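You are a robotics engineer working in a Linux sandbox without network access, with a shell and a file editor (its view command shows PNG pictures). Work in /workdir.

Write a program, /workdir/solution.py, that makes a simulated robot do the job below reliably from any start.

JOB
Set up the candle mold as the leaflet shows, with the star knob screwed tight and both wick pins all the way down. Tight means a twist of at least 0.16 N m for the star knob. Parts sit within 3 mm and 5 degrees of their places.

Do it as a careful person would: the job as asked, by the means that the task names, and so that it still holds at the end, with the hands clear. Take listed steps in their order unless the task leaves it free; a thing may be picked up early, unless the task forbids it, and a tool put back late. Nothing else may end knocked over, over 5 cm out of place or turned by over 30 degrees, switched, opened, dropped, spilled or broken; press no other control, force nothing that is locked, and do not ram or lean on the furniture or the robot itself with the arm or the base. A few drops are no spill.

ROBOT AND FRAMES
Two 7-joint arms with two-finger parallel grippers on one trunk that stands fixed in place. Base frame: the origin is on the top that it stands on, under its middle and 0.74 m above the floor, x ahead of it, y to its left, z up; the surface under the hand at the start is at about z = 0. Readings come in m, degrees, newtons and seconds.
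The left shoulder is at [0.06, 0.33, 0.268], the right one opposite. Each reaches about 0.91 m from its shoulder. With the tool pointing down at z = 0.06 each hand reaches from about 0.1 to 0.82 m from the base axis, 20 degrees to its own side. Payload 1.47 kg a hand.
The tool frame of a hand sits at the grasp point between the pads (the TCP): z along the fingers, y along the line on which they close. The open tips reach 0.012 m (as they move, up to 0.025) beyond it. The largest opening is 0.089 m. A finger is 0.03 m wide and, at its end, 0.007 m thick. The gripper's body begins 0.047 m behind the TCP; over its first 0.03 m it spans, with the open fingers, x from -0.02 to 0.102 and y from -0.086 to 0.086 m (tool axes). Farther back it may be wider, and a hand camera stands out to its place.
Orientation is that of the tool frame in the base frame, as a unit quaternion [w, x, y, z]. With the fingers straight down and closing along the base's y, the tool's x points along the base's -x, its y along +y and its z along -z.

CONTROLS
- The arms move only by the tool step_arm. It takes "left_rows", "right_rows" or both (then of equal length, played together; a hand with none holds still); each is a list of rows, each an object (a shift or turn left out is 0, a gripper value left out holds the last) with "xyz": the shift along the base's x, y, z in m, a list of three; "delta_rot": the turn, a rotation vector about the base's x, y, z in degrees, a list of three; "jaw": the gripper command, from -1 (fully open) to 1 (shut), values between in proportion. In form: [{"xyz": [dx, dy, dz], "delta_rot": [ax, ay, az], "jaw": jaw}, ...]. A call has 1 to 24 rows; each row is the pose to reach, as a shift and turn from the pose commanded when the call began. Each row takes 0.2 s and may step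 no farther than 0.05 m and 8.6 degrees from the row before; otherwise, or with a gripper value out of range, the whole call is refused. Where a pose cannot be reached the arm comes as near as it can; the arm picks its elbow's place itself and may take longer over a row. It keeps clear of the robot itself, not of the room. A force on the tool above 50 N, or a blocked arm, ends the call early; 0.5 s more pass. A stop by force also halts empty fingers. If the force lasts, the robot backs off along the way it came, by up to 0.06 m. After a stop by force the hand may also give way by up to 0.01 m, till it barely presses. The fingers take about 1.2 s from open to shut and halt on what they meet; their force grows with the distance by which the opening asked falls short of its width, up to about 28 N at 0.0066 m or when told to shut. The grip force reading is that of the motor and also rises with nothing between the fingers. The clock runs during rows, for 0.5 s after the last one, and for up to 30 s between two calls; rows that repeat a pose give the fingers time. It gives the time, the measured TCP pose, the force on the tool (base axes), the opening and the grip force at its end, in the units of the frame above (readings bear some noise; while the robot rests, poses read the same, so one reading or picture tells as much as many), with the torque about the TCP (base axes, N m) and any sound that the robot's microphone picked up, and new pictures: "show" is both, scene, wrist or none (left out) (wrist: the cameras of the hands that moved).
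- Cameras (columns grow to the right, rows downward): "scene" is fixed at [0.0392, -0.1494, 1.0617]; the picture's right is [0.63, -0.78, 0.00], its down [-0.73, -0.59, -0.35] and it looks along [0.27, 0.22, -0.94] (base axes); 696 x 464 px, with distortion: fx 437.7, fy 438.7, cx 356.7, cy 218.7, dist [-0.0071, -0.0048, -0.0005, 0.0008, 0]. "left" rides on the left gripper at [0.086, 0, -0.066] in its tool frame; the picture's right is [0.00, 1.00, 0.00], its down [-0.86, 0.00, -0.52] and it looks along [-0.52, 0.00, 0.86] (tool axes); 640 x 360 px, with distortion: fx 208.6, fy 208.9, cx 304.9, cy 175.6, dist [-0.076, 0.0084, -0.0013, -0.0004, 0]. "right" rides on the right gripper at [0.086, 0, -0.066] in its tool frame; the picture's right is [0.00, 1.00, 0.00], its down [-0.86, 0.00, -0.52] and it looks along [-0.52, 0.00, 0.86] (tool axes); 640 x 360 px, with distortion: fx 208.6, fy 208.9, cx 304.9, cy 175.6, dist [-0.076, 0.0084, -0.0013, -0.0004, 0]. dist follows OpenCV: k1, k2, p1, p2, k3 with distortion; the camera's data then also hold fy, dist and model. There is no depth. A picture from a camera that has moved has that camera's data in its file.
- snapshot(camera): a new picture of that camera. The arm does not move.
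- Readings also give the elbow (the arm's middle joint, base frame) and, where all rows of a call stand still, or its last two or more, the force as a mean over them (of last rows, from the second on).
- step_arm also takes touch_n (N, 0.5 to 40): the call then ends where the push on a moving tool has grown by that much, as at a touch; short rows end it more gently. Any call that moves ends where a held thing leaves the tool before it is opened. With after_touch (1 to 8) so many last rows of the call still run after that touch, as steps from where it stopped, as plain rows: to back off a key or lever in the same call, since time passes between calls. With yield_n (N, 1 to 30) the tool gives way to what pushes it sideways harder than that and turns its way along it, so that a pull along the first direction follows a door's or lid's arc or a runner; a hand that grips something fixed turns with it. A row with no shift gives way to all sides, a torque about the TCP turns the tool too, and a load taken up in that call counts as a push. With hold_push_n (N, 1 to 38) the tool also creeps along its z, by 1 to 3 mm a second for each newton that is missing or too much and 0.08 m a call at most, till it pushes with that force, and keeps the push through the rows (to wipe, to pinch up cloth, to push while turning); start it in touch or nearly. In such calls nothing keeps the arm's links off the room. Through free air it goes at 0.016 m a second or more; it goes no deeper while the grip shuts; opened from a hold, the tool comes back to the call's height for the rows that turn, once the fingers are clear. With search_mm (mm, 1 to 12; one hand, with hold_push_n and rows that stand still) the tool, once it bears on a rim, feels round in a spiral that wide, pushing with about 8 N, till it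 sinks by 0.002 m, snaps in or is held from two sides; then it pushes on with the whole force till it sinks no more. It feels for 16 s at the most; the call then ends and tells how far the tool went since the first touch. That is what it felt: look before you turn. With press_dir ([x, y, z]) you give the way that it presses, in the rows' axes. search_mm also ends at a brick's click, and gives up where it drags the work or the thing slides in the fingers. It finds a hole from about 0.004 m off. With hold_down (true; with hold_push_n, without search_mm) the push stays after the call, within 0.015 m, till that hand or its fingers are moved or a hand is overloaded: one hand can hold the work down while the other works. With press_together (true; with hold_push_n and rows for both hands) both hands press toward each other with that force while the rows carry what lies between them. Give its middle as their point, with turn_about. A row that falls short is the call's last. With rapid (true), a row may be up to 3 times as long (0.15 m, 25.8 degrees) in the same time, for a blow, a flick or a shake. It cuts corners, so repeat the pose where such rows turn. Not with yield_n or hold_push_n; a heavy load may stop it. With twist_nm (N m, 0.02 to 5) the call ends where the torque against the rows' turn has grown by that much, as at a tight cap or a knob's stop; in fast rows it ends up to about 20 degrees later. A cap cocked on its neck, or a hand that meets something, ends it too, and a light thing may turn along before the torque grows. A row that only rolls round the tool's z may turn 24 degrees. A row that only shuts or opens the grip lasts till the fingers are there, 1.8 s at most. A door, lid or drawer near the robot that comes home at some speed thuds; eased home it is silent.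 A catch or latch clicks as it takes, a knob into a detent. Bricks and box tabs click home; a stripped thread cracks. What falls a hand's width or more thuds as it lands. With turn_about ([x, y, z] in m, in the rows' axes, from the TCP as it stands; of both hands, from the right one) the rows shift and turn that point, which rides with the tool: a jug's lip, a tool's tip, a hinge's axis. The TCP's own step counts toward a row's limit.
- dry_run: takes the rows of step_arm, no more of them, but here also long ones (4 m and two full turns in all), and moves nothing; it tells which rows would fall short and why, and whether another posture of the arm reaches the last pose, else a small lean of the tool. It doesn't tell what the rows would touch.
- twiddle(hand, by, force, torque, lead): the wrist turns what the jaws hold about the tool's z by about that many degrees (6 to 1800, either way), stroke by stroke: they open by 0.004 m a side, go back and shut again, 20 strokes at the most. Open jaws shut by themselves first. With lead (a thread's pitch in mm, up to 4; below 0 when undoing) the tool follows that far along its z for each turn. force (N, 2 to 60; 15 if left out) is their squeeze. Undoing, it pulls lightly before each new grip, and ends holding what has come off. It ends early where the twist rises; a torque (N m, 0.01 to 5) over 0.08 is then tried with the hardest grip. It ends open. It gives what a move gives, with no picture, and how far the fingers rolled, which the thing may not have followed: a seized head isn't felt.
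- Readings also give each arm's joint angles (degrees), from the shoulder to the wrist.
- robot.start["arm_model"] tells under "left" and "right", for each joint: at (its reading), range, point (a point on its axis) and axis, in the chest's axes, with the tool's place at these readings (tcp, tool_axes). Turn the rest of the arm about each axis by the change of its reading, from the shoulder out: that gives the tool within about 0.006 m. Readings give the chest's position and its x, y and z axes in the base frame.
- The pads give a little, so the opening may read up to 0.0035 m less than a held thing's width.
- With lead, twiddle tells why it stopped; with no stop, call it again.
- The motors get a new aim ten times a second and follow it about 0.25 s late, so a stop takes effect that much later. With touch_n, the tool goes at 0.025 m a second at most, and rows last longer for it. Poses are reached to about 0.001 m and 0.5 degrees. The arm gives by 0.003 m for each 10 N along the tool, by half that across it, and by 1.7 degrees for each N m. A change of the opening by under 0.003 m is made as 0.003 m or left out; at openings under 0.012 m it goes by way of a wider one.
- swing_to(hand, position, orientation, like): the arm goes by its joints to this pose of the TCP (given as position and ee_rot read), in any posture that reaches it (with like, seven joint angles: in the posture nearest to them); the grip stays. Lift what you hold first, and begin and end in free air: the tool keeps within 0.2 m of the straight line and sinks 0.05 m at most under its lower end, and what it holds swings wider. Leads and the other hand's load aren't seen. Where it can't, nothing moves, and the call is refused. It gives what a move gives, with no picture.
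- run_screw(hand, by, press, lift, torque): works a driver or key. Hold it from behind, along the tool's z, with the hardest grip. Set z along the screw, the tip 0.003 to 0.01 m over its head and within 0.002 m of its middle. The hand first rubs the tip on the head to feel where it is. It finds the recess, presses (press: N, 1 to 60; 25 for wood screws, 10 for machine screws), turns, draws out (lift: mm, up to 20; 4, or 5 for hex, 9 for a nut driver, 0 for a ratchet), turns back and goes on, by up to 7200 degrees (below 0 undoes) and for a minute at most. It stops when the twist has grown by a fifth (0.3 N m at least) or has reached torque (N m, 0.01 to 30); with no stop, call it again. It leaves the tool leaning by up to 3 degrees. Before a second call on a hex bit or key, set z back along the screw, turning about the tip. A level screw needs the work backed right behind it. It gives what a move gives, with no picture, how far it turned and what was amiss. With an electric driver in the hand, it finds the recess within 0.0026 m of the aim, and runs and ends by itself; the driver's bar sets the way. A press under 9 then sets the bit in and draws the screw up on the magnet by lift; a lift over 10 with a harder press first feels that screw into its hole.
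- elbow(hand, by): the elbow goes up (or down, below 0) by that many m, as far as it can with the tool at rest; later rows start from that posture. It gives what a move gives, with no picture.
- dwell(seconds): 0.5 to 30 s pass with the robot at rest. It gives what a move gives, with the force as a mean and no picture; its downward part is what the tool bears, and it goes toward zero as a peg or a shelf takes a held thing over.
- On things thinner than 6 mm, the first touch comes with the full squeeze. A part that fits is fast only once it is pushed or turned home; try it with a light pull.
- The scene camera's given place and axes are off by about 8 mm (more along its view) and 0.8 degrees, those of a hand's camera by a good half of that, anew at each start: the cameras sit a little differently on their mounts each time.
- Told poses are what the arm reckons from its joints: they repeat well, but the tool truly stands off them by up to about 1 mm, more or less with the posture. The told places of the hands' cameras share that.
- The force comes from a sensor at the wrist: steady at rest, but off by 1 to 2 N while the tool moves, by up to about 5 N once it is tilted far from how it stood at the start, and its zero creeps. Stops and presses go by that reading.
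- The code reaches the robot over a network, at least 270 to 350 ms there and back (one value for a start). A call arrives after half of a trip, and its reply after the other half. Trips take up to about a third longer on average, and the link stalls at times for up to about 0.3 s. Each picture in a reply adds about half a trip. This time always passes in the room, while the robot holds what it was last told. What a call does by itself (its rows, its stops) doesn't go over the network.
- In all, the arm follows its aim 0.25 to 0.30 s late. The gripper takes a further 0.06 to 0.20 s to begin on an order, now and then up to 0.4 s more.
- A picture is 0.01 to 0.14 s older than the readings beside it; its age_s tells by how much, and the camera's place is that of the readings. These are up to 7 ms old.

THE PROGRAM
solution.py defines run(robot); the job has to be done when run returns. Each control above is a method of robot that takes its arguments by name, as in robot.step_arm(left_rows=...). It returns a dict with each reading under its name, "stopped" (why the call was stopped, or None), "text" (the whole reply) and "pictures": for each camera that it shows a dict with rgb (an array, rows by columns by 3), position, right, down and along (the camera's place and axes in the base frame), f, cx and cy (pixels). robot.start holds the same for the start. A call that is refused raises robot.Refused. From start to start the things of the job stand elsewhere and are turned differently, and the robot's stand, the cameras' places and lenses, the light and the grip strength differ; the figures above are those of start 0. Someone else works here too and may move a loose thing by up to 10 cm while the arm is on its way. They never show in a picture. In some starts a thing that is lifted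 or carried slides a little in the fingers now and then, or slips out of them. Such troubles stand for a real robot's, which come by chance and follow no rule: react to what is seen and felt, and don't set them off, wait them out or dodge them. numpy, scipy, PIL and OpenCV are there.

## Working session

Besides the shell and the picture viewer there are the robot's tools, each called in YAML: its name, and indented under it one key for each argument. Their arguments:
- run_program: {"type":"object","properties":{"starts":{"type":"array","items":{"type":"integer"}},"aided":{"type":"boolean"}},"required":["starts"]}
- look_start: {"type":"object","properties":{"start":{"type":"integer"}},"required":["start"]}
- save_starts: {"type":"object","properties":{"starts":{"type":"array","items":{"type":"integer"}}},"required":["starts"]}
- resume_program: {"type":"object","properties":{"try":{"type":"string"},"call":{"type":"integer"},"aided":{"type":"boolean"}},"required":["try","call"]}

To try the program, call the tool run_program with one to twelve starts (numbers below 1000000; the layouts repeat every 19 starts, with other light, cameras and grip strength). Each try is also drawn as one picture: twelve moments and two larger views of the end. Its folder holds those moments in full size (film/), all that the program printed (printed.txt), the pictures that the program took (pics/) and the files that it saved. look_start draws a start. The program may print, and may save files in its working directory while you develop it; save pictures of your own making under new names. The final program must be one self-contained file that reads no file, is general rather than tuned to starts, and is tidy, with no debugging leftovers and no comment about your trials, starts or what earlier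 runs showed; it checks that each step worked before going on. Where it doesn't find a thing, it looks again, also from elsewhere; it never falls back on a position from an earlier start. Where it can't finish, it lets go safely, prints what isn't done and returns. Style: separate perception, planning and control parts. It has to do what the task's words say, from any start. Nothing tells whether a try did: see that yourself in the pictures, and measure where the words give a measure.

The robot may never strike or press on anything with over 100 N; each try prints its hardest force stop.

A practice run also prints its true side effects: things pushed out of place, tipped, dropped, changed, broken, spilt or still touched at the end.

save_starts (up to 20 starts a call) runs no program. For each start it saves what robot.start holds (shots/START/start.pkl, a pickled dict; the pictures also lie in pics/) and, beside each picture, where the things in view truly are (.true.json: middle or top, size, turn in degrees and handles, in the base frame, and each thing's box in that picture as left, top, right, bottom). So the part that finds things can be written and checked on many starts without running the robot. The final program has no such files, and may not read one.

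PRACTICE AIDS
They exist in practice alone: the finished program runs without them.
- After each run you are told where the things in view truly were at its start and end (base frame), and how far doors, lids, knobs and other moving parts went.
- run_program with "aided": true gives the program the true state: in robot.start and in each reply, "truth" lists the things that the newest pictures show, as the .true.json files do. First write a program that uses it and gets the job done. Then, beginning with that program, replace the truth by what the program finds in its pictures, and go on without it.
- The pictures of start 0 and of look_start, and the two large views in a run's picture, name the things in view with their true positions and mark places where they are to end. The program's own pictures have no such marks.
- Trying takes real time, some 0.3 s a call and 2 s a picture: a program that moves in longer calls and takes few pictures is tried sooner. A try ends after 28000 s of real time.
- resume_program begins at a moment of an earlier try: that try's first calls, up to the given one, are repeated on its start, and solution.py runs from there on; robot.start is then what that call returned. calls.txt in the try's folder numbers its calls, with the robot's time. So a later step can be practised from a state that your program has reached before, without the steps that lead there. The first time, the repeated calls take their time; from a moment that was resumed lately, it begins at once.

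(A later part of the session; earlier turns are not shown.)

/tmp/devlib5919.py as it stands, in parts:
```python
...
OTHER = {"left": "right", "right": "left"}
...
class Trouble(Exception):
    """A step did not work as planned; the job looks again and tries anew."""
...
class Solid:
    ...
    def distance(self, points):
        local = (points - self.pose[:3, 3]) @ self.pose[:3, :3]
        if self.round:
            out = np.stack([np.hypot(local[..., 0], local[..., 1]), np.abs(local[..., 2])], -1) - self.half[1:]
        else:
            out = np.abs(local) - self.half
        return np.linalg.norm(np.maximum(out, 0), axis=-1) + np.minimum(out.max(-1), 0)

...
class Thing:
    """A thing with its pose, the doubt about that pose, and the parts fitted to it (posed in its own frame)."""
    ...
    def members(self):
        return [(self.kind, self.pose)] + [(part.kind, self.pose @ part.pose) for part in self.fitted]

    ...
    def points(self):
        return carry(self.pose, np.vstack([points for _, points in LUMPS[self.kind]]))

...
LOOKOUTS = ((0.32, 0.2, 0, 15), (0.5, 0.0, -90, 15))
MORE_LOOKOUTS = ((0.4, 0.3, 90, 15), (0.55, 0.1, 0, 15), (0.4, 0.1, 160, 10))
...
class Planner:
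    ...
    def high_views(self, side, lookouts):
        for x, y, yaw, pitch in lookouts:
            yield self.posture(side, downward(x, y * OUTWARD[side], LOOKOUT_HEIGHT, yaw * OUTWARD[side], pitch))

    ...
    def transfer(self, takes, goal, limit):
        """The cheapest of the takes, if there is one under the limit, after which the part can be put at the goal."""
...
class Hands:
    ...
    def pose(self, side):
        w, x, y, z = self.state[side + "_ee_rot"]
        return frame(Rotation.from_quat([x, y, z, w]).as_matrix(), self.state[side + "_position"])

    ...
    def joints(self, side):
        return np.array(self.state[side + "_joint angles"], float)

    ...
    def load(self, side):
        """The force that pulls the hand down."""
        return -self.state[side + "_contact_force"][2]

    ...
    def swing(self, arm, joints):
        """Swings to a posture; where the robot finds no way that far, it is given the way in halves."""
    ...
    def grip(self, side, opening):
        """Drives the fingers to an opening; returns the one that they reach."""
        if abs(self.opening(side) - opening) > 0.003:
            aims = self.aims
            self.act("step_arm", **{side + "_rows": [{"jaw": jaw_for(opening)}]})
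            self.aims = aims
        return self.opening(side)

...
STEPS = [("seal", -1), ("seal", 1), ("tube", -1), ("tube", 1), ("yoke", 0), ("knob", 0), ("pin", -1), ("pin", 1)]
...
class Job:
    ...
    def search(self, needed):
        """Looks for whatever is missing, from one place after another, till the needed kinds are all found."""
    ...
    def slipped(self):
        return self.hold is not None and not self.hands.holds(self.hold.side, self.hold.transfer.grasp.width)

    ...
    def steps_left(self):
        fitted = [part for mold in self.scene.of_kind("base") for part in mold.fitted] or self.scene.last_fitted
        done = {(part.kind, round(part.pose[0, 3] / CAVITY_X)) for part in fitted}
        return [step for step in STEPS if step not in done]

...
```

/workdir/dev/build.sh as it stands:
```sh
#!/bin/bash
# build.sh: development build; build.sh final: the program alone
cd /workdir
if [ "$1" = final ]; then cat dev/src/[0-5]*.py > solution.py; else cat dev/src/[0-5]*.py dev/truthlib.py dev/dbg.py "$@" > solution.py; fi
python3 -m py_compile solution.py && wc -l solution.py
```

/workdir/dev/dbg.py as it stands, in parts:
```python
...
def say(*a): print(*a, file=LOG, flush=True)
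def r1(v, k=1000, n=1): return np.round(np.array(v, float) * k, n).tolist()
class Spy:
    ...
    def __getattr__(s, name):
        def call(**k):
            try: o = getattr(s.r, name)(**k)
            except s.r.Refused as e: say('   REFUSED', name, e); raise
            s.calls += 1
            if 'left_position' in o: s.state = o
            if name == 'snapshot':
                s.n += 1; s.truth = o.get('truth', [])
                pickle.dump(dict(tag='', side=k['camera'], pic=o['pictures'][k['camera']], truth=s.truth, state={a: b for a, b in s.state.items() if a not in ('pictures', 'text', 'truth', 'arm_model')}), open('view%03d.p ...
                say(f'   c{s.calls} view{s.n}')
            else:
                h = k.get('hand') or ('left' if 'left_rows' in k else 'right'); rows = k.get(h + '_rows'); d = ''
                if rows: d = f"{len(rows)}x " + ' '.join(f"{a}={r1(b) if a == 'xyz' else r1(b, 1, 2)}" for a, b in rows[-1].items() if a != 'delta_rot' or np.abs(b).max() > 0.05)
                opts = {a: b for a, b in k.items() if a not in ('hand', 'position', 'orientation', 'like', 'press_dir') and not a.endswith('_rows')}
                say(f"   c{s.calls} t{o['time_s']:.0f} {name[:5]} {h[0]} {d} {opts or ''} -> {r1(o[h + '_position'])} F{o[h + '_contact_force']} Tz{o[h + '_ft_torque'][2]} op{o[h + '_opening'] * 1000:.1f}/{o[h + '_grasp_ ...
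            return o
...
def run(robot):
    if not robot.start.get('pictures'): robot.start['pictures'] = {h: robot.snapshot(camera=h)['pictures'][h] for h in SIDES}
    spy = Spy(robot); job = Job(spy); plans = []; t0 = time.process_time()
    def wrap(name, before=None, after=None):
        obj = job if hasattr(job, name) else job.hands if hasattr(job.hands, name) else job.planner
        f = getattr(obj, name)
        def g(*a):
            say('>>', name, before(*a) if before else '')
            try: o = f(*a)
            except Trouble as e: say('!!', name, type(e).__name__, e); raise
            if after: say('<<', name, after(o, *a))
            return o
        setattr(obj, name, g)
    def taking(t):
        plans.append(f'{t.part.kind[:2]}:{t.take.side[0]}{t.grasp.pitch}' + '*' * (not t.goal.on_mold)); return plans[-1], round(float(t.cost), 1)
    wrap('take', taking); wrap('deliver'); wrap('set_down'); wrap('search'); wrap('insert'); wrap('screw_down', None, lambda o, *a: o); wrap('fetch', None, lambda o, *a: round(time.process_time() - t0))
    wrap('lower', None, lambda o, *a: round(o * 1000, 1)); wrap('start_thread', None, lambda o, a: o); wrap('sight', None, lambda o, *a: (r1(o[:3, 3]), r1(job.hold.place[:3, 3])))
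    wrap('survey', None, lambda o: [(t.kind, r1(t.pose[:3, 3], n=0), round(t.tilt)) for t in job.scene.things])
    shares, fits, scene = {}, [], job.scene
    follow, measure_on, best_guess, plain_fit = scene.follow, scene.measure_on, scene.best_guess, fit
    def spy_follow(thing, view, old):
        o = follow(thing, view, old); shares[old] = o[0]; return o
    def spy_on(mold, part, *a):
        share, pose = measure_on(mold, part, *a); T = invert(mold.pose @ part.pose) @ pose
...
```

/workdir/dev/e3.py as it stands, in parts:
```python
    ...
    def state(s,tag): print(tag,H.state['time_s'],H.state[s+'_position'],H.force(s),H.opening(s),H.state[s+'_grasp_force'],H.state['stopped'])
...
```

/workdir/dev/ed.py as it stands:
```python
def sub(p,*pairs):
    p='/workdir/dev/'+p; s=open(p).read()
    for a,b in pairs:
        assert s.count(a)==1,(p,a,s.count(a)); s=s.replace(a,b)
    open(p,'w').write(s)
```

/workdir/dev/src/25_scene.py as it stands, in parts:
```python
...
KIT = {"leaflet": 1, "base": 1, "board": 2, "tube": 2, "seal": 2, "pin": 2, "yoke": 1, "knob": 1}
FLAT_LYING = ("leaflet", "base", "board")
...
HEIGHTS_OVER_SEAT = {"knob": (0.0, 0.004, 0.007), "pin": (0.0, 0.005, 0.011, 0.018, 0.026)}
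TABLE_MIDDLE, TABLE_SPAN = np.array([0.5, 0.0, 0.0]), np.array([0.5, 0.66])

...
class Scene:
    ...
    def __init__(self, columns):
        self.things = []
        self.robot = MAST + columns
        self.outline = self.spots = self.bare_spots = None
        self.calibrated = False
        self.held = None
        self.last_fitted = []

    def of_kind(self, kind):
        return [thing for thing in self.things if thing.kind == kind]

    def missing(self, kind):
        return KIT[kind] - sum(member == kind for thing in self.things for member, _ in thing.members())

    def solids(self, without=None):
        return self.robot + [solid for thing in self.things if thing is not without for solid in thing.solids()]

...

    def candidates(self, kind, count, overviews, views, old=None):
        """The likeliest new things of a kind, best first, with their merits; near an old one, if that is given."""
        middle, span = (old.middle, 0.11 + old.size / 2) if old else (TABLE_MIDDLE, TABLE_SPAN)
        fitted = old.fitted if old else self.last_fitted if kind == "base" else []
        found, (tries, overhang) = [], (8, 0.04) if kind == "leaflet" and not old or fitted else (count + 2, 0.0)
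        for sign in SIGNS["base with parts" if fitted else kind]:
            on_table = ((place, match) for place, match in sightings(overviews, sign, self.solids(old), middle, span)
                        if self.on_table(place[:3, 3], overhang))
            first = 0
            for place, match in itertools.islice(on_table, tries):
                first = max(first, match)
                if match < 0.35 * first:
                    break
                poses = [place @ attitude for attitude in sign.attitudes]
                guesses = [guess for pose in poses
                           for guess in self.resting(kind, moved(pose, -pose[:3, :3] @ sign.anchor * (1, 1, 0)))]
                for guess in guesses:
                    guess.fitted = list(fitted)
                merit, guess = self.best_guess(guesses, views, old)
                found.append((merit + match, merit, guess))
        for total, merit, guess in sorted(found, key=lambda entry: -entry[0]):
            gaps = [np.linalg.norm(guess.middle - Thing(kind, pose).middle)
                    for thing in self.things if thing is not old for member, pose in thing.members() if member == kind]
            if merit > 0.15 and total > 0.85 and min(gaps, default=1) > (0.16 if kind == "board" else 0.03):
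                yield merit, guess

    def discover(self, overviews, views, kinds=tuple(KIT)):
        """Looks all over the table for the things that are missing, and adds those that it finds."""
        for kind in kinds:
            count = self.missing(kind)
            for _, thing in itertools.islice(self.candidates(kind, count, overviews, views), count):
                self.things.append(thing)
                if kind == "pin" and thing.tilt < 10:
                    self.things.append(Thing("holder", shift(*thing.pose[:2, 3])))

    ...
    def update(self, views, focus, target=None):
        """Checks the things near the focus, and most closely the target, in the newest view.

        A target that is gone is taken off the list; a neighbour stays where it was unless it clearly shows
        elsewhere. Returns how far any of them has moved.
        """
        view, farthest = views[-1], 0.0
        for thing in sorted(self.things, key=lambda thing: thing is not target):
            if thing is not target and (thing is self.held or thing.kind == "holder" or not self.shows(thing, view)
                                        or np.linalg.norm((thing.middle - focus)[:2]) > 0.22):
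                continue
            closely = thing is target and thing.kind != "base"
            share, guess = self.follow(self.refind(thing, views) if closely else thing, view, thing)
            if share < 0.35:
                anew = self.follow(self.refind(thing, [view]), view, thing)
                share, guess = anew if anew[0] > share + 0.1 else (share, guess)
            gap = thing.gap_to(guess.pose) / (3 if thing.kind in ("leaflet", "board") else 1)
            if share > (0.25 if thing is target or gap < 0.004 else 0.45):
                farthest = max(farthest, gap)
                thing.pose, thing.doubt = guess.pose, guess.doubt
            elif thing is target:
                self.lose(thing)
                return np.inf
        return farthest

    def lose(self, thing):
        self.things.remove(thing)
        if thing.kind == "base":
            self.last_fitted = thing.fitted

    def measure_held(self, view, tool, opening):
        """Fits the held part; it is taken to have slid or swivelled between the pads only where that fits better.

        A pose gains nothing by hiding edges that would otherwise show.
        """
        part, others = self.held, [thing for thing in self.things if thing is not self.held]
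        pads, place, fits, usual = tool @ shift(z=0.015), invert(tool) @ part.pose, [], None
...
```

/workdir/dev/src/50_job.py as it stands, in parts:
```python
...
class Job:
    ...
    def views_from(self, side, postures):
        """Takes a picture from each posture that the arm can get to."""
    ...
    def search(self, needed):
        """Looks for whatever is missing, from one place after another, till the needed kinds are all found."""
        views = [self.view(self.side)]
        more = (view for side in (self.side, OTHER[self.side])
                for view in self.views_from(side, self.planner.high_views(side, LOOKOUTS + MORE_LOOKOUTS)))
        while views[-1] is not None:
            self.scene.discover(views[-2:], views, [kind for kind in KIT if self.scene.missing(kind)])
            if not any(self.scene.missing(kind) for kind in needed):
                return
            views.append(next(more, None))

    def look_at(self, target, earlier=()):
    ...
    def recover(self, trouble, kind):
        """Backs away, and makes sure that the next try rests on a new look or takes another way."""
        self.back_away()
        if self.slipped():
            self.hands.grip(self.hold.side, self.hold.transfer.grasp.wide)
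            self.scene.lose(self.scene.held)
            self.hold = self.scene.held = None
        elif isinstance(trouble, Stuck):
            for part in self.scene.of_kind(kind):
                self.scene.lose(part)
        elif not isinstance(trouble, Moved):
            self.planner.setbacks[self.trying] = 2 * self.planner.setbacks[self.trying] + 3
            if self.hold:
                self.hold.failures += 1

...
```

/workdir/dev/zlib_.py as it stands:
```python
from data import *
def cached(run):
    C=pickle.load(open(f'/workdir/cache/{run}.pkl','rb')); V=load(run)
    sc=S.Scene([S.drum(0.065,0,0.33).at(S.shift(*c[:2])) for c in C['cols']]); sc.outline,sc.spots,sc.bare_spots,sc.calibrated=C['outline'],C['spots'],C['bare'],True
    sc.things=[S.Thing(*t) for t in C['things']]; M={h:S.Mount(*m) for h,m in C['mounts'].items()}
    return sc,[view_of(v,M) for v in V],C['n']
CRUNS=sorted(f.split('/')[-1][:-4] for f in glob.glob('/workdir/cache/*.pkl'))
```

```bash
cd /workdir/dev; export OMP_NUM_THREADS=1; pgrep -af "z4.py"; ls -la /tmp/z4_*.pkl; diff -r src src_bak_037; cat > z5.py <<'EOF'
import pickle,numpy as np,sys
R=sum((pickle.load(open(f'/tmp/z4_{k}.pkl','rb')) for k in (0,1)),[])
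def pc(v,q): return np.percentile(v,q).round(2).tolist() if len(v) else None
for kind in('seal','tube','knob','yoke','pin'):
  for name,cond in (('1 view',lambda r:len(r['sel'])==1),('4 views',lambda r:len(r['sel'])==4)):
    rs=[r for r in R if r['kind']==kind and cond(r)]; T=[];F=[];F2=[];miss=0;vis=0;cuts=[]
    for r in rs:
        good=[x for x in r['c'] if x['off']<0.015]; bad=[x for x in r['c'] if x['off']>0.04 and x['other']>0.03 and x['merit']>0.15 and x['merit']+x['match']>0.85]
        if r['vis']>0.5:
            vis+=1
            if good: b=max(good,key=lambda x:x['merit']+x['match']); T.append((b['merit'],b['match'])); cuts.append(b['cut'])
            else: miss+=1
        if bad: F.append(max(x['merit'] for x in bad))
        bad=[x for x in bad if max(x['cut'][:2])<0.008]
        if bad: F2.append(max(x['merit'] for x in bad))
    T=np.array(T); print(kind,name,len(rs),'visible',vis,'missed',miss,'true merit',pc(T[:,0],(0,5,25,50)),'total',pc(T.sum(1),(0,5,50)),'cut',(np.max(cuts,0)*1000).round(0),'| false',len(F),pc(F,(50,90,100)),'uncut',len(F2),pc(F2,(50,90,100)))
EOF
python3 z5.py
```

```text
-rw-r--r-- 1 agent agent 926295 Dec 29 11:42 /tmp/z4_0.pkl
-rw-r--r-- 1 agent agent 902623 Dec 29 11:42 /tmp/z4_1.pkl
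diff -r src/20_perception.py src_bak_037/20_perception.py
35c35
<         return np.maximum(ramp(top, 0.9, 0.6) * ramp(cool, 0.26, 0.18), ramp(top, 0.5, 0.35))
---
>         return ramp(top, 0.9, 0.6) * ramp(cool, 0.26, 0.18)
diff -r src/35_grasps.py src_bak_037/35_grasps.py
65,68c65
<     """Grasps from any side, for parts that lie awkwardly.
< 
<     A seal's plug is the last resort, since the shutting fingers may land on the flange.
<     """
---
>     """Grasps from any side, for parts that lie awkwardly."""
72,73c69
<         cost = 2 + abs(pitch) / 60 + 50 * abs(across) + 100 * abs(spot[0, 3]) + 4 * (width == 2 * PLUG_RADIUS)
<         yield pinch(width, spot, pitch, across, depth, cost)
---
>         yield pinch(width, spot, pitch, across, depth, 2 + abs(pitch) / 60 + 50 * abs(across) + 100 * abs(spot[0, 3]))
seal 1 view 92 visible 66 missed 0 true merit [0.73, 0.83, 0.88, 0.93] total [1.44, 1.68, 1.88] cut [-63. -17. -43.   3.] | false 8 [0.34, 0.45, 0.49] uncut 8 [0.34, 0.45, 0.49]
seal 4 views 46 visible 46 missed 0 true merit [0.78, 0.8, 0.87, 0.92] total [1.76, 1.79, 1.91] cut [-63. -16. -43.   0.] | false 0 None uncut 0 None
tube 1 view 184 visible 83 missed 14 true merit [0.18, 0.22, 0.44, 0.6] total [0.72, 1.01, 1.46] cut [-92. -25. -33.   2.] | false 112 [0.22, 0.29, 0.46] uncut 92 [0.22, 0.3, 0.46]
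tube 4 views 92 visible 92 missed 0 true merit [0.28, 0.32, 0.44, 0.6] total [1.18, 1.22, 1.42] cut [-92. -23. -31.   0.] | false 72 [0.29, 0.33, 0.38] uncut 62 [0.3, 0.34, 0.38]
knob 1 view 92 visible 52 missed 1 true merit [0.53, 0.58, 0.83, 0.88] total [1.19, 1.36, 1.84] cut [-95. -15. -34.   0.] | false 38 [0.38, 0.46, 0.51] uncut 26 [0.33, 0.44, 0.46]
knob 4 views 46 visible 46 missed 0 true merit [0.56, 0.61, 0.74, 0.81] total [1.22, 1.41, 1.76] cut [-94. -15. -33.   0.] | false 7 [0.44, 0.54, 0.56] uncut 0 None
yoke 1 view 92 visible 38 missed 1 true merit [0.73, 0.75, 0.87, 0.92] total [1.51, 1.56, 1.85] cut [-87. -30. -35.   0.] | false 35 [0.4, 0.54, 0.59] uncut 35 [0.4, 0.54, 0.59]
yoke 4 views 46 visible 46 missed 0 true merit [0.75, 0.8, 0.85, 0.88] total [1.73, 1.77, 1.86] cut [-87. -31. -34.   0.] | false 46 [0.41, 0.46, 0.49] uncut 46 [0.41, 0.46, 0.49]
pin 1 view 92 visible 40 missed 3 true merit [0.33, 0.41, 0.49, 0.52] total [1.12, 1.2, 1.39] cut [-145.  -28. -101.   -2.] | false 38 [0.37, 0.46, 0.54] uncut 38 [0.37, 0.46, 0.54]
pin 4 views 46 visible 46 missed 0 true merit [0.45, 0.47, 0.5, 0.55] total [1.3, 1.35, 1.46] cut [-146.  -30. -104.   -2.] | false 16 [0.23, 0.25, 0.27] uncut 16 [0.23, 0.25, 0.27]
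```

```bash
cd /workdir/dev; export OMP_NUM_THREADS=1; cat > z6.py <<'EOF'
import pickle,numpy as np,sys
R=sum((pickle.load(open(f'/tmp/z4_{k}.pkl','rb')) for k in (0,1)),[])
def pc(v,q): return np.percentile(v,q).round(2).tolist() if len(v) else None
tot=lambda x:x['merit']+x['match']
for kind in('seal','tube','knob','yoke','pin'):
  for name,cond in (('1',lambda r:len(r['sel'])==1),('4',lambda r:len(r['sel'])==4)):
    rs=[r for r in R if r['kind']==kind and cond(r)]; F=[];G=[];T=[];wrong=0;worst=[]
    for r in rs:
        ok=[x for x in r['c'] if x['other']>0.03 and x['merit']>0.15 and tot(x)>0.85]
        ok2=[x for x in ok if max(x['cut'][:3])<0.008 and x['cut'][3]<0.008]
        good=[x for x in ok2 if x['off']<0.015]; bad=[x for x in ok2 if x['off']>0.04]
        if good: T.append(max(map(tot,good)))
        if bad: F.append(max(map(tot,bad))); worst.append((round(F[-1],2),r['run'][4:],r['sel'][0],*[(round(x['merit'],2),x['sign'],(x['mid']*100).round().astype(int).tolist()) for x in [max(bad,key=tot)]]))
        if [x for x in ok if x['off']>0.04]: G.append(max(tot(x) for x in ok if x['off']>0.04))
        if good and bad and F[-1]>T[-1]: wrong+=1
    print(kind,name,'true',len(T),pc(T,(0,5,25,50)),'| false all',len(G),pc(G,(50,90,100)),'uncut',len(F),pc(F,(50,90,100)),'outranked',wrong)
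    for w in sorted(worst)[::-1][:3]: print('      ',*w)
EOF
python3 z6.py | sed 's/np.float64//g'
```

```text
seal 1 true 67 [1.4, 1.66, 1.82, 1.88] | false all 8 [1.08, 1.37, 1.39] uncut 8 [1.08, 1.37, 1.39] outranked 0
       1.39 start124 6 ((0.43), 1, [35, -16, 3])
       1.36 start162 6 ((0.4), 1, [36, -18, 3])
       1.17 start86 10 ((0.39), 1, [23, 23, 3])
seal 4 true 46 [1.76, 1.79, 1.85, 1.91] | false all 0 None uncut 0 None outranked 0
tube 1 true 69 [0.93, 1.02, 1.25, 1.46] | false all 112 [0.96, 1.09, 1.27] uncut 85 [0.93, 1.06, 1.19] outranked 0
       1.19 start134 9 ((0.4), 1, [45, -10, 2])
       1.14 start77 4 ((0.24), 1, [45, 36, 2])
       1.12 start96 9 ((0.33), 1, [44, -9, 2])
tube 4 true 92 [1.18, 1.22, 1.34, 1.42] | false all 72 [1.0, 1.04, 1.12] uncut 22 [0.93, 1.04, 1.1] outranked 0
       1.1 start95 0 ((0.37), 2, [49, -6, 2])
       1.1 start95 0 ((0.37), 2, [49, -6, 2])
       1.04 start151 0 ((0.32), 2, [48, -10, 2])
knob 1 true 52 [0.98, 1.36, 1.57, 1.84] | false all 38 [0.99, 1.12, 1.39] uncut 26 [0.93, 1.11, 1.15] outranked 0
       1.15 start128 9 ((0.44), 0, [68, 61, 2])
       1.12 start87 4 ((0.42), 0, [22, 38, 2])
       1.11 start84 10 ((0.46), 0, [19, -49, 2])
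knob 4 true 46 [1.22, 1.41, 1.66, 1.76] | false all 7 [1.0, 1.19, 1.26] uncut 0 None outranked 0
yoke 1 true 44 [1.24, 1.29, 1.61, 1.82] | false all 35 [1.09, 1.22, 1.32] uncut 35 [1.09, 1.22, 1.32] outranked 0
       1.32 start89 8 ((0.5), 0, [23, 3, 2])
       1.24 start98 10 ((0.54), 0, [17, 3, 2])
       1.23 start93 10 ((0.52), 0, [22, 3, 2])
yoke 4 true 46 [1.73, 1.77, 1.83, 1.86] | false all 46 [1.09, 1.15, 1.18] uncut 46 [1.09, 1.15, 1.18] outranked 0
       1.18 start162 0 ((0.49), 0, [33, 37, 2])
       1.18 start147 0 ((0.49), 0, [33, 37, 2])
       1.16 start98 0 ((0.49), 0, [18, 3, 2])
pin 1 true 38 [0.86, 1.12, 1.29, 1.39] | false all 38 [1.12, 1.36, 1.46] uncut 38 [1.12, 1.36, 1.46] outranked 3
       1.46 start148 10 ((0.51), 1, [36, -14, 2])
       1.42 start122 10 ((0.47), 1, [36, -14, 2])
       1.37 start159 9 ((0.4), 1, [34, 36, 2])
pin 4 true 46 [1.3, 1.35, 1.43, 1.46] | false all 16 [0.89, 0.92, 0.94] uncut 16 [0.89, 0.92, 0.94] outranked 0
       0.94 start95 0 ((0.27), 1, [28, 27, 2])
       0.92 start141 0 ((0.25), 1, [20, 32, 2])
       0.91 start94 0 ((0.25), 1, [19, 30, 2])
```

```bash
cd /workdir; python3 - <<'EOF'
import glob,re,collections
N=collections.Counter(); Sl=collections.Counter(); ev=[]
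for f in sorted(glob.glob('runs/0[23]*/log.txt')):
    cur=None; prev=''
    for l in open(f):
        m=re.match(r">> take \('(\w\w):[lr](-?\d+)",l)
        if m: cur=(m[1],abs(int(m[2]))>=30); name=l.split("'")[1]; got=False
        if cur and 'jaw=1.0' in l and not got: got=True; N[cur]+=1; op=re.search(r'op([\d.]+/?\d*)',l)[1]
        if cur and 'left the tool' in l and l.startswith('   c'): Sl[cur]+=1; ev.append((f.split('/')[1],name,op,l.split()[2],l.split()[4:6],re.search(r'-> (\[.*?\])',l)[1],re.search(r'stopped[^(]*',l)[0]))
for k in sorted(N): print(k,N[k],Sl[k])
for e in ev: print(*e)
EOF
```

```text
('kn', False) 107 4
('kn', True) 14 1
('pi', False) 158 1
('pi', True) 12 2
('se', False) 145 8
('se', True) 38 1
('tu', False) 120 2
('tu', True) 48 4
('yo', False) 80 5
('yo', True) 21 0
021_start53 se:l-20 46.1/26 step_ ['9x', 'xyz=[0.1,'] [253.9, 80.1, 58.8] stopped in row 9 
021_start56 yo:r0 20.0/26 step_ ['5x', 'xyz=[-15.4,'] [319.8, 295.4, 155.1] stopped in row 5 
021_start57 kn:l10* 31.9/27 swing ['->', '[158.5,'] [158.5, 35.2, 182.1] stopped 
021_start60 se:l0 46.0/25 step_ ['5x', 'xyz=[0.0,'] [267.8, -95.2, 174.2] stopped in row 5 
021_start60 pi:l0 14.0/27 swing ['->', '[590.5,'] [590.5, -18.1, 269.9] stopped 
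021_start61 se:r0 45.5/25 step_ ['9x', 'xyz=[0.7,'] [523.6, -68.3, 105.3] stopped in row 6 
021_start63 se:l0 46.0/22 step_ ['5x', 'xyz=[0.0,'] [316.8, -95.8, 175.1] stopped in row 5 
023_start60 pi:r-45 14.0/27 step_ ['5x', 'xyz=[0.0,'] [368.8, -111.3, 164.2] stopped in row 5 
023_start60 pi:r-75* 3.9/26 step_ ['5x', 'xyz=[0.0,'] [468.5, -169.8, 176.8] stopped in row 5 
024_start68 se:r0 45.9/27 swing ['->', '[547.6,'] [547.6, -48.9, 178.6] stopped 
024_start70 kn:r105* 36.0/20 swing ['->', '[446.7,'] [446.7, -205.7, 178.5] stopped 
024_start76 yo:r0 20.0/28 step_ ['5x', 'xyz=[-15.3,'] [319.5, 295.2, 153.2] stopped in row 5 
025_start100 se:l0 45.5/26 swing ['->', '[464.8,'] [464.8, 50.9, 178.4] stopped 
025_start102 tu:r10 49.0/22 step_ ['4x', 'xyz=[0.0,'] [265.3, 371.2, 223.1] stopped in row 4 
027_start83 yo:r0 20.1/23 step_ ['5x', 'xyz=[-15.4,'] [316.5, 286.9, 171.9] stopped in row 5 
027_start83 kn:l0 32.0/23 swing ['->', '[256.5,'] [256.5, 52.2, 197.8] stopped 
027_start89 se:r0 46.4/25 step_ ['5x', 'xyz=[0.0,'] [708.5, -127.1, 157.7] stopped in row 5 
028_start93 kn:r-10* 32.0/28 swing ['->', '[560.9,'] [560.9, -157.7, 182.3] stopped 
037_start129 tu:r60 48.3/28 step_ ['5x', 'xyz=[0.0,'] [336.8, -239.4, 177.0] stopped in row 5 
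037_start129 tu:l-60 48.3/28 step_ ['5x', 'xyz=[0.0,'] [333.4, -236.8, 185.4] stopped in row 5 
037_start131 kn:r-10* 32.1/27 step_ ['4x', 'xyz=[-0.2,'] [582.5, -174.5, 48.0] stopped in row 4 
037_start132 se:r-30 45.6/26 swing ['->', '[138.0,'] [138.0, -8.9, 316.8] stopped 
037_start132 tu:l0 49.1/27 step_ ['4x', 'xyz=[0.0,'] [285.1, -209.9, 221.0] stopped in row 4 
037_start132 yo:r0 19.9/28 step_ ['5x', 'xyz=[-15.4,'] [317.7, 287.3, 174.0] stopped in row 5 
037_start132 yo:r0 19.9/28 step_ ['5x', 'xyz=[20.7,'] [338.2, 281.4, 140.3] stopped in row 4 
038_start141 tu:r-30 48.1/27 step_ ['5x', 'xyz=[0.0,'] [399.1, -290.6, 187.2] stopped in row 5 
038_start147 se:l0 46.0/25 swing ['->', '[255.7,'] [255.7, 57.7, 175.0] stopped 
038_start166 tu:r-30 48.7/25 step_ ['5x', 'xyz=[0.0,'] [452.1, -209.2, 174.9] stopped in row 5 
```

```bash
cd /workdir/dev; export OMP_NUM_THREADS=1; python3 - <<'EOF'
from ed import sub
sub('src/25_scene.py',
('''TABLE_MIDDLE, TABLE_SPAN =''','''CLEAR_SCORE, FAIR_SCORE, FAINT_SCORE, LETDOWN = 1.5, 1.15, 0.85, 0.3
TABLE_MIDDLE, TABLE_SPAN ='''),
('''        self.last_fitted = []

''','''        self.last_fitted = []
        self.letdowns = []

'''),
('''    def candidates(self, kind, count, overviews, views, old=None):
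        """The likeliest new things of a kind, best first, with their merits; near an old one, if that is given."""
''','''    def has_room(self, guess, old):
        """Whether a guess is apart from the known things of its kind and, as a part, from the robot and the leaflet."""
        gaps = [np.linalg.norm(guess.middle - Thing(kind, pose).middle)
                for thing in self.things if thing is not old for kind, pose in thing.members() if kind == guess.kind]
        bulky = self.robot + [solid for leaflet in self.of_kind("leaflet") for solid in leaflet.solids()]
        depth = 0 if guess.kind in FLAT_LYING else -min(solid.distance(guess.points()).min() for solid in bulky)
        return min(gaps, default=1) > (0.16 if guess.kind == "board" else 0.03) and depth < 0.008

    def candidates(self, kind, count, overviews, views, old=None, least=-np.inf):
        """The likeliest new things of a kind, best first, with their merits; near an old one, if that is given.

        A guess scores less for each time that such a thing was given up at its place.
        """
'''),
('''                found.append((merit + match, merit, guess))
        for total, merit, guess in sorted(found, key=lambda entry: -entry[0]):
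            gaps = [np.linalg.norm(guess.middle - Thing(kind, pose).middle)
                    for thing in self.things if thing is not old for member, pose in thing.members() if member == kind]
            if merit > 0.15 and total > 0.85 and min(gaps, default=1) > (0.16 if kind == "board" else 0.03):
                yield merit, guess

    def discover(self, overviews, views, kinds=tuple(KIT)):
''','''                letdowns = sum(thing.kind == kind and np.linalg.norm(thing.middle - guess.middle) < 0.03
                               for thing in self.letdowns)
                if merit > 0.15 and merit + match > FAINT_SCORE:
                    found.append((merit + match - LETDOWN * letdowns, merit, guess))
        for score, merit, guess in sorted(found, key=lambda entry: -entry[0]):
            if score > least and self.has_room(guess, old):
                yield merit, guess

    def discover(self, overviews, views, kinds=tuple(KIT), least=-np.inf):
'''),
('''itertools.islice(self.candidates(kind, count, overviews, views), count):''','''itertools.islice(self.candidates(kind, count, overviews, views, least=least), count):'''),
('''            elif thing is target:
                self.lose(thing)
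''','''            elif thing is target:
                self.give_up(thing)
'''),
('''            self.last_fitted = thing.fitted

''','''            self.last_fitted = thing.fitted

    def give_up(self, thing):
        """Takes a thing off the list that may not be where, or what, it seemed to be."""
        self.letdowns.append(thing)
        self.lose(thing)

'''))
sub('src/50_job.py',
('''        """Looks for whatever is missing, from one place after another, till the needed kinds are all found."""
        views = [self.view(self.side)]
        more = (view for side in (self.side, OTHER[self.side])
                for view in self.views_from(side, self.planner.high_views(side, LOOKOUTS + MORE_LOOKOUTS)))
        while views[-1] is not None:
            self.scene.discover(views[-2:], views, [kind for kind in KIT if self.scene.missing(kind)])
            if not any(self.scene.missing(kind) for kind in needed):
                return
            views.append(next(more, None))
''','''        """Looks for whatever is missing, from where the hand is and then from high up, till the needed kinds are found.

        The fewer the views, the more clearly a thing has to show in them.
        """
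        here, high = [self.view(self.side)], []
        for lookouts, least in (((), CLEAR_SCORE), (LOOKOUTS, FAIR_SCORE), (MORE_LOOKOUTS, -np.inf)):
            for side in (self.side, OTHER[self.side]):
                high += self.views_from(side, self.planner.high_views(side, lookouts))
            self.scene.discover(high or here, here + high, [kind for kind in KIT if self.scene.missing(kind)], least)
            if not any(self.scene.missing(kind) for kind in needed):
                return
'''),
('''            for part in self.scene.of_kind(kind):
                self.scene.lose(part)
''','''            for part in self.scene.of_kind(kind):
                self.scene.give_up(part)
'''))
EOF
awk 'length>120{print FILENAME": "FNR}' src/*.py; ./build.sh; cat x_prepare.py | head -50; cat x_resume.py | head -60; sed -n 40,200p mock1.py | cut -c1-260 | grep -n -i "trouble" | head -20
```

```text
2324 solution.py


# ---- practice only: lays a part down awkwardly before the job begins
TASKS = [([0.3986, 0.2339, 0.3171, 0.3612, -0.1514, 0.3573], 'yoke90'), ([0.4091, 0.2171, 0.2929, 0.3759, -0.1095, 0.369], 'yoke90'), ([0.3572, 0.1601, 0.3274, 0.6653, -0.3306, 0.2164], 'yoke90'), ([0.4328, 0.164, 0.272, 0.3527, -0.1709, 0.3342], 'yoke180'), ([0.4744, 0.3816, 0.2805, 0.4969, -0.112, 0.2761], 'yoke180'), ([0.3975, 0.2374, 0.3312, 0.3817, -0.088, 0.3261], 'yoke180'), ([0.3854, 0.2555, 0.3538, 0.382, -0.0882, 0.295], 'seal180'), ([0.3711, 0.1243, 0.3019, 0.4233, -0.2598, 0.2789], 'seal180'), ([0.4689, 0.2259, 0.2899, 0.4401, -0.1427, 0.282], 'seal180'), ([0.4359, 0.1544, 0.287, 0.4038, -0.2261, 0.2792], 'knob180'), ([0.4122, 0.2104, 0.3154, 0.3717, -0.1228, 0.3615], 'knob180'), ([0.3803, 0.0927, 0.3284, 0.4076, -0.2747, 0.2865], 'pin')]
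def lay(job, kind, attitude):
    P = job.planner
    for _ in range(4):
        try:
            if not job.scene.of_kind(kind) and not job.hold: job.search((kind,))
            if not job.hold:
                t = None
                for fine in (1, 3):
                    for part in job.scene.of_kind(kind):
                        takes = P.takes(part, fineness=fine)
                        for stop in itertools.islice(P.stopovers(part, OPEN_PLACE + (0, 0.15, 0), attitude), 5):
                            t = t or P.transfer(takes, replace(stop, free_turn=180), HIGHEST_COST)
                if not t: print('prepare: no plan'); return False
                job.trying = (kind, t.take.side, t.grasp.pitch); job.take(t)
            job.set_down(); return True
        except Trouble as e:
            print('prepare:', e); job.recover(e, kind)
def prepare(job, spy, task=None):
    here = np.r_[job.hands.state['left_position'], job.hands.state['right_position']]
    task = task or min(TASKS, key=lambda t: np.linalg.norm(here - t[0]))[1]
    for _ in range(3):
        try: job.survey(); break
        except Trouble as e: print('prepare:', e)
    kind = task.rstrip('0123456789')
    for att in dict(yoke90=[spin('y', 90), spin('x', 90)], yoke180=[spin('y', 90), spin('x', 180)], seal180=[spin('y', 122)],
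                    knob180=[spin('y', 88) @ spin('z', 30), spin('y', 180)], pin=[spin('y', 87)])[task]:
        if not lay(job, kind, att): break
    if kind == 'yoke':
        for t in job.scene.of_kind('yoke'): job.scene.lose(t)
    job.planner.setbacks.clear()
    print('prepared', task)

def prepare(job, spy):
    job.scene.last_fitted = [Thing(k, seat_of(k, e)) for k, e in STEPS[:7]]
    job.knob_tight = True
47:        kind,_,what=s.trouble.partition('.')
49:            t,_=s.held.pop(h); s.op[h]=0; s.trouble=''; att=what[4:] or '0'
56:            t,pl=s.held[h]; s.held[h]=(t,S.invert(s.tool(h))@S.moved(t.pose,(0,0,-0.004))); s.trouble=''; print('   [slid]')
68:                    s.trouble=''; break
```

```bash
cd /workdir/dev; export OMP_NUM_THREADS=1; python3 - <<'EOF'
from ed import sub
sub('dbg.py',
("""pickle.dump(dict(tag='', side=k['camera'],""","""pickle.dump(dict(tag='', known=s.known(), side=k['camera'],"""),
("""    spy = Spy(robot); job = Job(spy);""","""    spy = Spy(robot); job = Job(spy); spy.known = lambda: dict(things=[(t.kind, t.pose, t.doubt, [(f.kind, f.pose) for f in t.fitted], t is job.scene.held) for t in job.scene.things], mounts={h: (m.place, m.pose) for h, m in job.mounts.items()}, outline=job.scene.outline, bare=job.scene.bare_spots, cols=[a.shoulder for a in job.arms.values()], last=[(f.kind, f.pose) for f in job.scene.last_fitted]);"""),
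("wrap('search');","wrap('search', None, lambda o, need: [(t.kind, r1(t.middle, n=0), round(t.tilt)) for t in job.scene.things if t.kind in need]);"))
EOF
cat > x_drop.py <<'EOF'


# ---- practice only: lets parts fall, to try the recovery
def prepare(job, spy):
    rng = np.random.default_rng(int(abs(job.hands.state['left_position'][0] * 1e4 + job.hands.state['right_position'][1] * 1e7)) + int(spy.start['pictures']['left']['rgb'].sum()))
    steps = [STEPS[i] for i in rng.choice(8, 3, replace=False)]
    todo = {step: rng.choice(['lift', 'lift', 'mid', 'mold', 'hover']) for step in steps}
    print('drops', {f'{k}{e}': str(v) for (k, e), v in todo.items()})
    seen = Counter(); view, swing = job.view, job.hands.swing
    def due(when):
        step = job.steps_left()[0] if job.steps_left() else None
        if job.hold and todo.get(step) == when and not job.slipped():
            del todo[step]; return True
    def drop():
        side = job.hold.side; say('## DROP', job.scene.held.kind, r1(job.hands.pose(side)[:3, 3]))
        job.hands.grip(side, job.hold.transfer.grasp.wide); job.hands.grip(side, 0)
    def new_view(side):
        if job.hold:
            seen[id(job.hold)] += 1; keep.append(job.hold)
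            if due({1: 'lift', 2: 'mold', 3: 'hover'}.get(seen[id(job.hold)], '')): drop()
        return view(side)
    def new_swing(arm, joints):
        if job.hold and job.hold.side == arm.side and due('mid'):
            swing(arm, (job.hands.joints(arm.side) + joints) / 2); drop(); raise Trouble('it was dropped')
        return swing(arm, joints)
    keep = []; job.view, job.hands.swing = new_view, new_swing
EOF
./build.sh; python3 mock1.py 14:tube.drop90 2>&1 | tail -8; sed -n 40,70p mock1.py | cut -c1-240
```

```text
2324 solution.py
== 14:tube.drop90
   [dropped at [0.33 0.19 0.  ] ]
At the tube: the right arm was stopped on its way: the thing left the hand.
The mold is set up.
   se:l10(4) se:l40(8) tu:r10(1) tu:r-30(6) tu:l-30(8) yo:r0(3) kn:l0(1) pi:r0(1) pi:r0(1) | se0.3 se0.2 tu0.1 tu0.2 yo0.1 kn0.2 pi0.8 pi0.4 | seated 8 sim 509 pics 62 cpu 94
            T=s.tool(h); x,y,z,w=Rotation.from_matrix(T[:3,:3]).as_quat()
            o.update({h+'_position':T[:3,3].round(4).tolist(),h+'_ee_rot':[w,x,y,z],h+'_joint angles':s.q[h].round(1).tolist(),h+'_opening':s.op[h],h+'_grasp_force':20*(h in s.held),h+'_contact_force':[0,0,s.force],h+'_ft_torque':[0,0,s.twi
        return o
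    def picture(s,h,draw=True):
        T=s.tool(h); R=T[:3,:3]@np.array([[0,1,0],[-0.8572,0,-0.515],[-0.515,0,0.8572]]).T
        p=dict(position=S.carry(T,[0.086,0,-0.066]),right=R[:,0],down=R[:,1],along=R[:,2],f=208.6,fy=208.6,cx=305.,cy=176.,dist=[0]*5,rgb=np.zeros((360,640,3),np.uint8))
        if not draw: return p
        V=S.View(p,s.mount[h],T,s.op[h]); im=np.zeros((1080,1920,3),np.uint8); im[:]=(140,105,75); C=S.invert(V.camera); eye=V.camera[:3,3]
        def fill(P,col):
            L=S.carry(C,P)
            if L[:,2].max()<0.02: return
            if L[:,2].min()<0.02:
                a=L[L[:,2]>=0.02][:,None]; b=L[L[:,2]<0.02][None]; L=np.vstack([a[:,0],(a+(b-a)*((a[...,2:]-0.02)/(a[...,2:]-b[...,2:]))).reshape(-1,3)])
            u=((L[:,:2]/L[:,2:]*208.6+(305,176))+0.5)*3-0.5
            cv2.fillConvexPoly(im,np.int32(np.round(cv2.convexHull(np.float32(u))*16)),col,8,4)
        fill(S.lattice(s.table[:2],s.table[2:],(0,)),(70,113,108)); items=[]
        for t in s.things:
            if t.kind in('board','base'):
                if t.kind=='board': fill(t.points(),PAINT['not mat']); continue
                fill(S.carry(t.pose,S.slab(0.17,0.076,0.01,0,0.012)),(120,120,120)); fill(S.carry(t.pose,S.RIMS['base'][0][0]),(225,225,228))
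                for r in S.RIMS['base'][1:]: fill(S.carry(t.pose,r[0]),(175,175,178))
            for i,(paint,l) in enumerate(S.LUMPS[t.kind]):
                P=S.carry(t.pose,l); lv=1 if t.kind=='seal' and t in s.seated else 0
                items.append((np.linalg.norm(P.mean(0)-eye)+lv-0.2*(t.kind in('yoke','knob','pin') and P[:,2].mean()>0.1)-0.1*(t.kind in('knob','pin') and P[:,2].mean()>0.118),P,PAINT[paint],t if i==len(S.LUMPS[t.kind])-1 or t.kind=='yoke' 
        for so in V.hand: items.append((np.linalg.norm(so.pose[:3,3]-eye)-0.3,so.surface(),(35,35,35),None))
        for _,P,col,t in sorted(items,key=lambda x:-x[0]):
            fill(P,col)
            if t and t.kind!='base':
                for rim,face,side in S.RIMS.get(t.kind,[]):
                    R_=S.carry(t.pose,rim)
                    if face*t.pose[:3,2]@(eye-R_.mean(0))>0: fill(R_,(240,240,240) if side>0 else (25,22,22))
```

run_program:
  starts: [141,166]

```text
start 141: the program ran to its end; ended at 576 s after 221 calls; force stops 1, the hardest at 50 N; side effects: none; picture: runs/039_start141/film.png
truly, at the start (base frame, m): mold base middle [0.25, 0.118, 0.062], turned -73.0 degrees; mold seal middle [0.205, 0.283, 0.018], turned -90.0 degrees; mold tube middle [0.265, 0.37, 0.052], turned -90.0 degrees; wick pin middle [0.273, 0.281, 0.07], turned -90.0 degrees; mold seal middle [0.163, -0.13, 0.018], turned 144.0 degrees; mold tube middle [0.377, -0.259, 0.024], turned -147.0 degrees; wick pin middle [0.271, -0.081, 0.07], turned -90.0 degrees; mold yoke middle [0.332, 0.325, 0.018], turned -90.0 degrees; star knob middle [0.34, -0.111, 0.021], turned -33.0 degrees; candle mold leaflet middle [0.505, -0.004, 0.133], turned -91.0 degrees; star knob board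 middle [0.26, -0.125, 0.025], turned -90.0 degrees; yoke board middle [0.26, 0.325, 0.025], turned -90.0 degrees
truly, at the end (base frame, m): mold base middle [0.25, 0.12, 0.062], turned -72.0 degrees; mold seal middle [0.263, 0.077, 0.019], turned -105.0 degrees; mold tube middle [0.236, 0.163, 0.062], turned -89.0 degrees; wick pin middle [0.264, 0.077, 0.08], turned -32.0 degrees; mold seal middle [0.237, 0.163, 0.019], turned 85.0 degrees; mold tube middle [0.263, 0.077, 0.062], turned -2.0 degrees; wick pin middle [0.237, 0.163, 0.08], turned -174.0 degrees; mold yoke middle [0.25, 0.12, 0.108], turned -73.0 degrees; star knob middle [0.25, 0.12, 0.128], turned -74.0 degrees
The mold is set up.
se:l0 se:l40 tu:r10 tu:r-30 yo:r0 kn:l0 pi:r0 pi:r0 cpu 85

start 166: the program ran to its end; ended at 735 s after 300 calls; force stops 0; side effects: none; picture: runs/039_start166/film.png
truly, at the start (base frame, m): mold base middle [0.251, 0.115, 0.062], turned -73.0 degrees; mold seal middle [0.205, 0.283, 0.018], turned -90.0 degrees; mold tube middle [0.265, 0.37, 0.052], turned -90.0 degrees; wick pin middle [0.273, 0.281, 0.07], turned -90.0 degrees; mold seal middle [0.158, -0.104, 0.016], turned -31.0 degrees; mold tube middle [0.418, -0.203, 0.024], turned -100.0 degrees; wick pin middle [0.271, -0.081, 0.07], turned -90.0 degrees; mold yoke middle [0.332, 0.325, 0.018], turned -90.0 degrees; star knob middle [0.265, -0.193, 0.021], turned -7.0 degrees; candle mold leaflet middle [0.492, 0.151, 0.133], turned -85.0 degrees; star knob board middle [0.26, -0.125, 0.025], turned -90.0 degrees; yoke board middle [0.26, 0.325, 0.025], turned -90.0 degrees
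truly, at the end (base frame, m): mold base middle [0.251, 0.115, 0.062], turned -73.0 degrees; mold seal middle [0.237, 0.158, 0.019], turned 54.0 degrees; mold tube middle [0.264, 0.073, 0.062], turned -38.0 degrees; wick pin middle [0.265, 0.073, 0.08], turned -39.0 degrees; mold seal middle [0.265, 0.073, 0.019], turned 70.0 degrees; mold tube middle [0.237, 0.158, 0.062], turned -146.0 degrees; wick pin middle [0.238, 0.159, 0.08], turned -145.0 degrees; mold yoke middle [0.251, 0.116, 0.108], turned 107.0 degrees; star knob middle [0.251, 0.115, 0.128], turned -86.0 degrees
The tube does not show well in the hand.
At the tube: the right arm was stopped on its way: stopped (right hand): the held thing left the tool; the commanded pose is now the measured one.
At the yoke: the yoke slipped out.
At the yoke: the yoke slipped out.
At the pin: the right arm was stopped on its way: stopped (right hand): the held thing left the tool; the commanded pose is now the measured one.
The mold is set up.
se:l0 se:l40 tu:r10 tu:r10 tu:r-30 yo:r0 yo:l0 yo:l0 kn:l0 pi:r0 pi:r0 pi:l75* pi:l-45 cpu 127
```

```bash
cd /workdir; grep -n -B14 -A12 "passed its limit" runs/039_start141/log.txt | cut -c1-210; echo; grep -E "take \(|<< search|left the tool|!!" runs/039_start166/log.txt | cut -c1-200; echo; grep -l "passed its limit" runs/0[23]*/log.txt
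```

```text
57->> check_hold 
58-<< check_hold (None, [0.77, 0.77, 0.77, 0.77])
59-<< look_at ('base', None, 0.85)
60-<< sight ([237.2, 161.5, 35.7], [0.8, 0.1, 25.7])
61-   c42 t118 step_ l 9x xyz=[0.2, -0.4, -127.3] delta_rot=[-0.03, 0.06, 0.01]  -> [237.1, 161.4, 47.7] F[0.0, 0.1, -0.2] Tz0.0 op44.4/26 
62->> sight 
63->> look_at 
64-   c43 view15
65->> check_hold 
66-<< check_hold (None, [0.65, 0.64, 0.65, 0.68])
67-<< look_at ('base', None, 0.75)
68-<< sight ([236.9, 160.8, 36.3], [0.7, 0.1, 25.5])
69-   c44 t120 step_ l 1x xyz=[-0.4, -0.7, -6.5] delta_rot=[-0.07, 0.03, -0.05]  -> [237.4, 161.3, 41.1] F[0.5, 0.6, -0.1] Tz0.01 op44.4/28 
70->> lower 
71:   c45 t122 step_ l 7x xyz=[0.0, 0.0, -6.8] {'touch_n': 3} -> [237.2, 160.2, 38.4] F[-0.4, 1.4, 2.2] Tz0.04 op44.4/27 stopped in row 6 (left hand): the force on the tool passed its limit at 50 N (the reading
72-   c46 t123 step_ l 3x xyz=[0.0, 0.0, 0.0] {'hold_push_n': 5} -> [237.3, 159.9, 38.3] F[-0.9, 1.3, 3.1] Tz0.03 op44.4/26 
73-<< lower 2.0
74-   c47 t125 step_ l 1x jaw=-0.53  -> [237.4, 160.1, 36.5] F[0.4, 0.6, 0.2] Tz0.01 op68.4/0 
75-   c48 t126 step_ l 3x xyz=[0.4, -0.7, 40.0]  -> [237.7, 160.0, 76.5] F[0.4, 0.3, 0.3] Tz0.0 op68.4/0 
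76-   c49 view16
77-report seal 0.92 [0.6, 0.2, 0.1] 0.1
78-   c50 t129 step_ l 3x xyz=[-0.3, 1.7, 98.5] delta_rot=[0.19, 0.12, -0.27]  -> [237.6, 161.3, 174.8] F[0.1, 0.3, -0.4] Tz0.0 op68.4/0 
79->> fetch 
80-<< fetch 53
81->> take ('se:l40', 7.8)
82-   c51 t136 swing l   -> [203.8, 248.7, 174.8] F[0.4, 2.4, 0.5] Tz0.04 op68.4/0 
83->> look_at 

>> take ('se:l0', 3.4)
>> take ('se:l40', 9.9)
>> take ('tu:r10', 1.2)
   c84 t205 swing r   -> [264.4, 370.1, 223.5] F[0.5, 0.1, -0.4] Tz0.01 op0.0/21 stopped (right hand): the held thing left the tool; the commanded pose is now the measured one
!! deliver Trouble the right arm was stopped on its way: stopped (right hand): the held thing left the tool; the commanded pose is now the measured one
<< search [('base', [251.0, 115.0, 68.0], 0), ('tube', [417.0, -204.0, 25.0], 90), ('tube', [269.0, 373.0, 51.0], 0)]
>> take ('tu:r10', 0.9)
>> take ('tu:r-30', 6.0)
>> take ('yo:r0', 2.9)
   c137 t307 step_ r 5x xyz=[-15.4, -36.9, 137.5] delta_rot=[-0.03, 0.0, 0.07]  -> [316.1, 287.5, 174.2] F[0.6, 0.1, -0.9] Tz0.0 op0.0/14 stopped in row 5 (right hand): the held thing left the tool; t
!! check_hold Moved the yoke slipped out
!! take Moved the yoke slipped out
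<< search [('base', [250.0, 114.0, 67.0], 0), ('yoke', [307.0, 299.0, 18.0], 0)]
>> take ('yo:l0', 9.9)
   c151 t338 step_ l 4x xyz=[0.0, 0.0, 136.1] delta_rot=[0.09, 0.13, 0.21]  -> [317.5, 351.8, 166.1] F[0.0, 0.4, -0.2] Tz0.0 op0.0/21 stopped in row 4 (left hand): the held thing left the tool; the co
!! check_hold Moved the yoke slipped out
!! take Moved the yoke slipped out
<< search [('base', [250.0, 114.0, 68.0], 0), ('yoke', [308.0, 299.0, 18.0], 0)]
>> take ('yo:l0', 9.8)
>> take ('kn:l0', 0.8)
>> take ('pi:r0', 1.4)
>> take ('pi:r0', 1.3)
   c248 t633 swing r   -> [254.4, 98.7, 297.7] F[-2.7, 1.0, -2.6] Tz0.0 op0.0/21 stopped (right hand): the held thing left the tool; the commanded pose is now the measured one SOUND thud
!! deliver Trouble the right arm was stopped on its way: stopped (right hand): the held thing left the tool; the commanded pose is now the measured one
<< search [('base', [250.0, 116.0, 67.0], 0), ('pin', [292.0, -12.0, 16.0], 87)]
>> take ('pi:l75*', 5.3)
<< search [('base', [251.0, 115.0, 68.0], 0), ('pin', [505.0, -200.0, 6.0], 86)]
>> take ('pi:l-45', 9.8)

runs/037_start128/log.txt
runs/039_start141/log.txt
```

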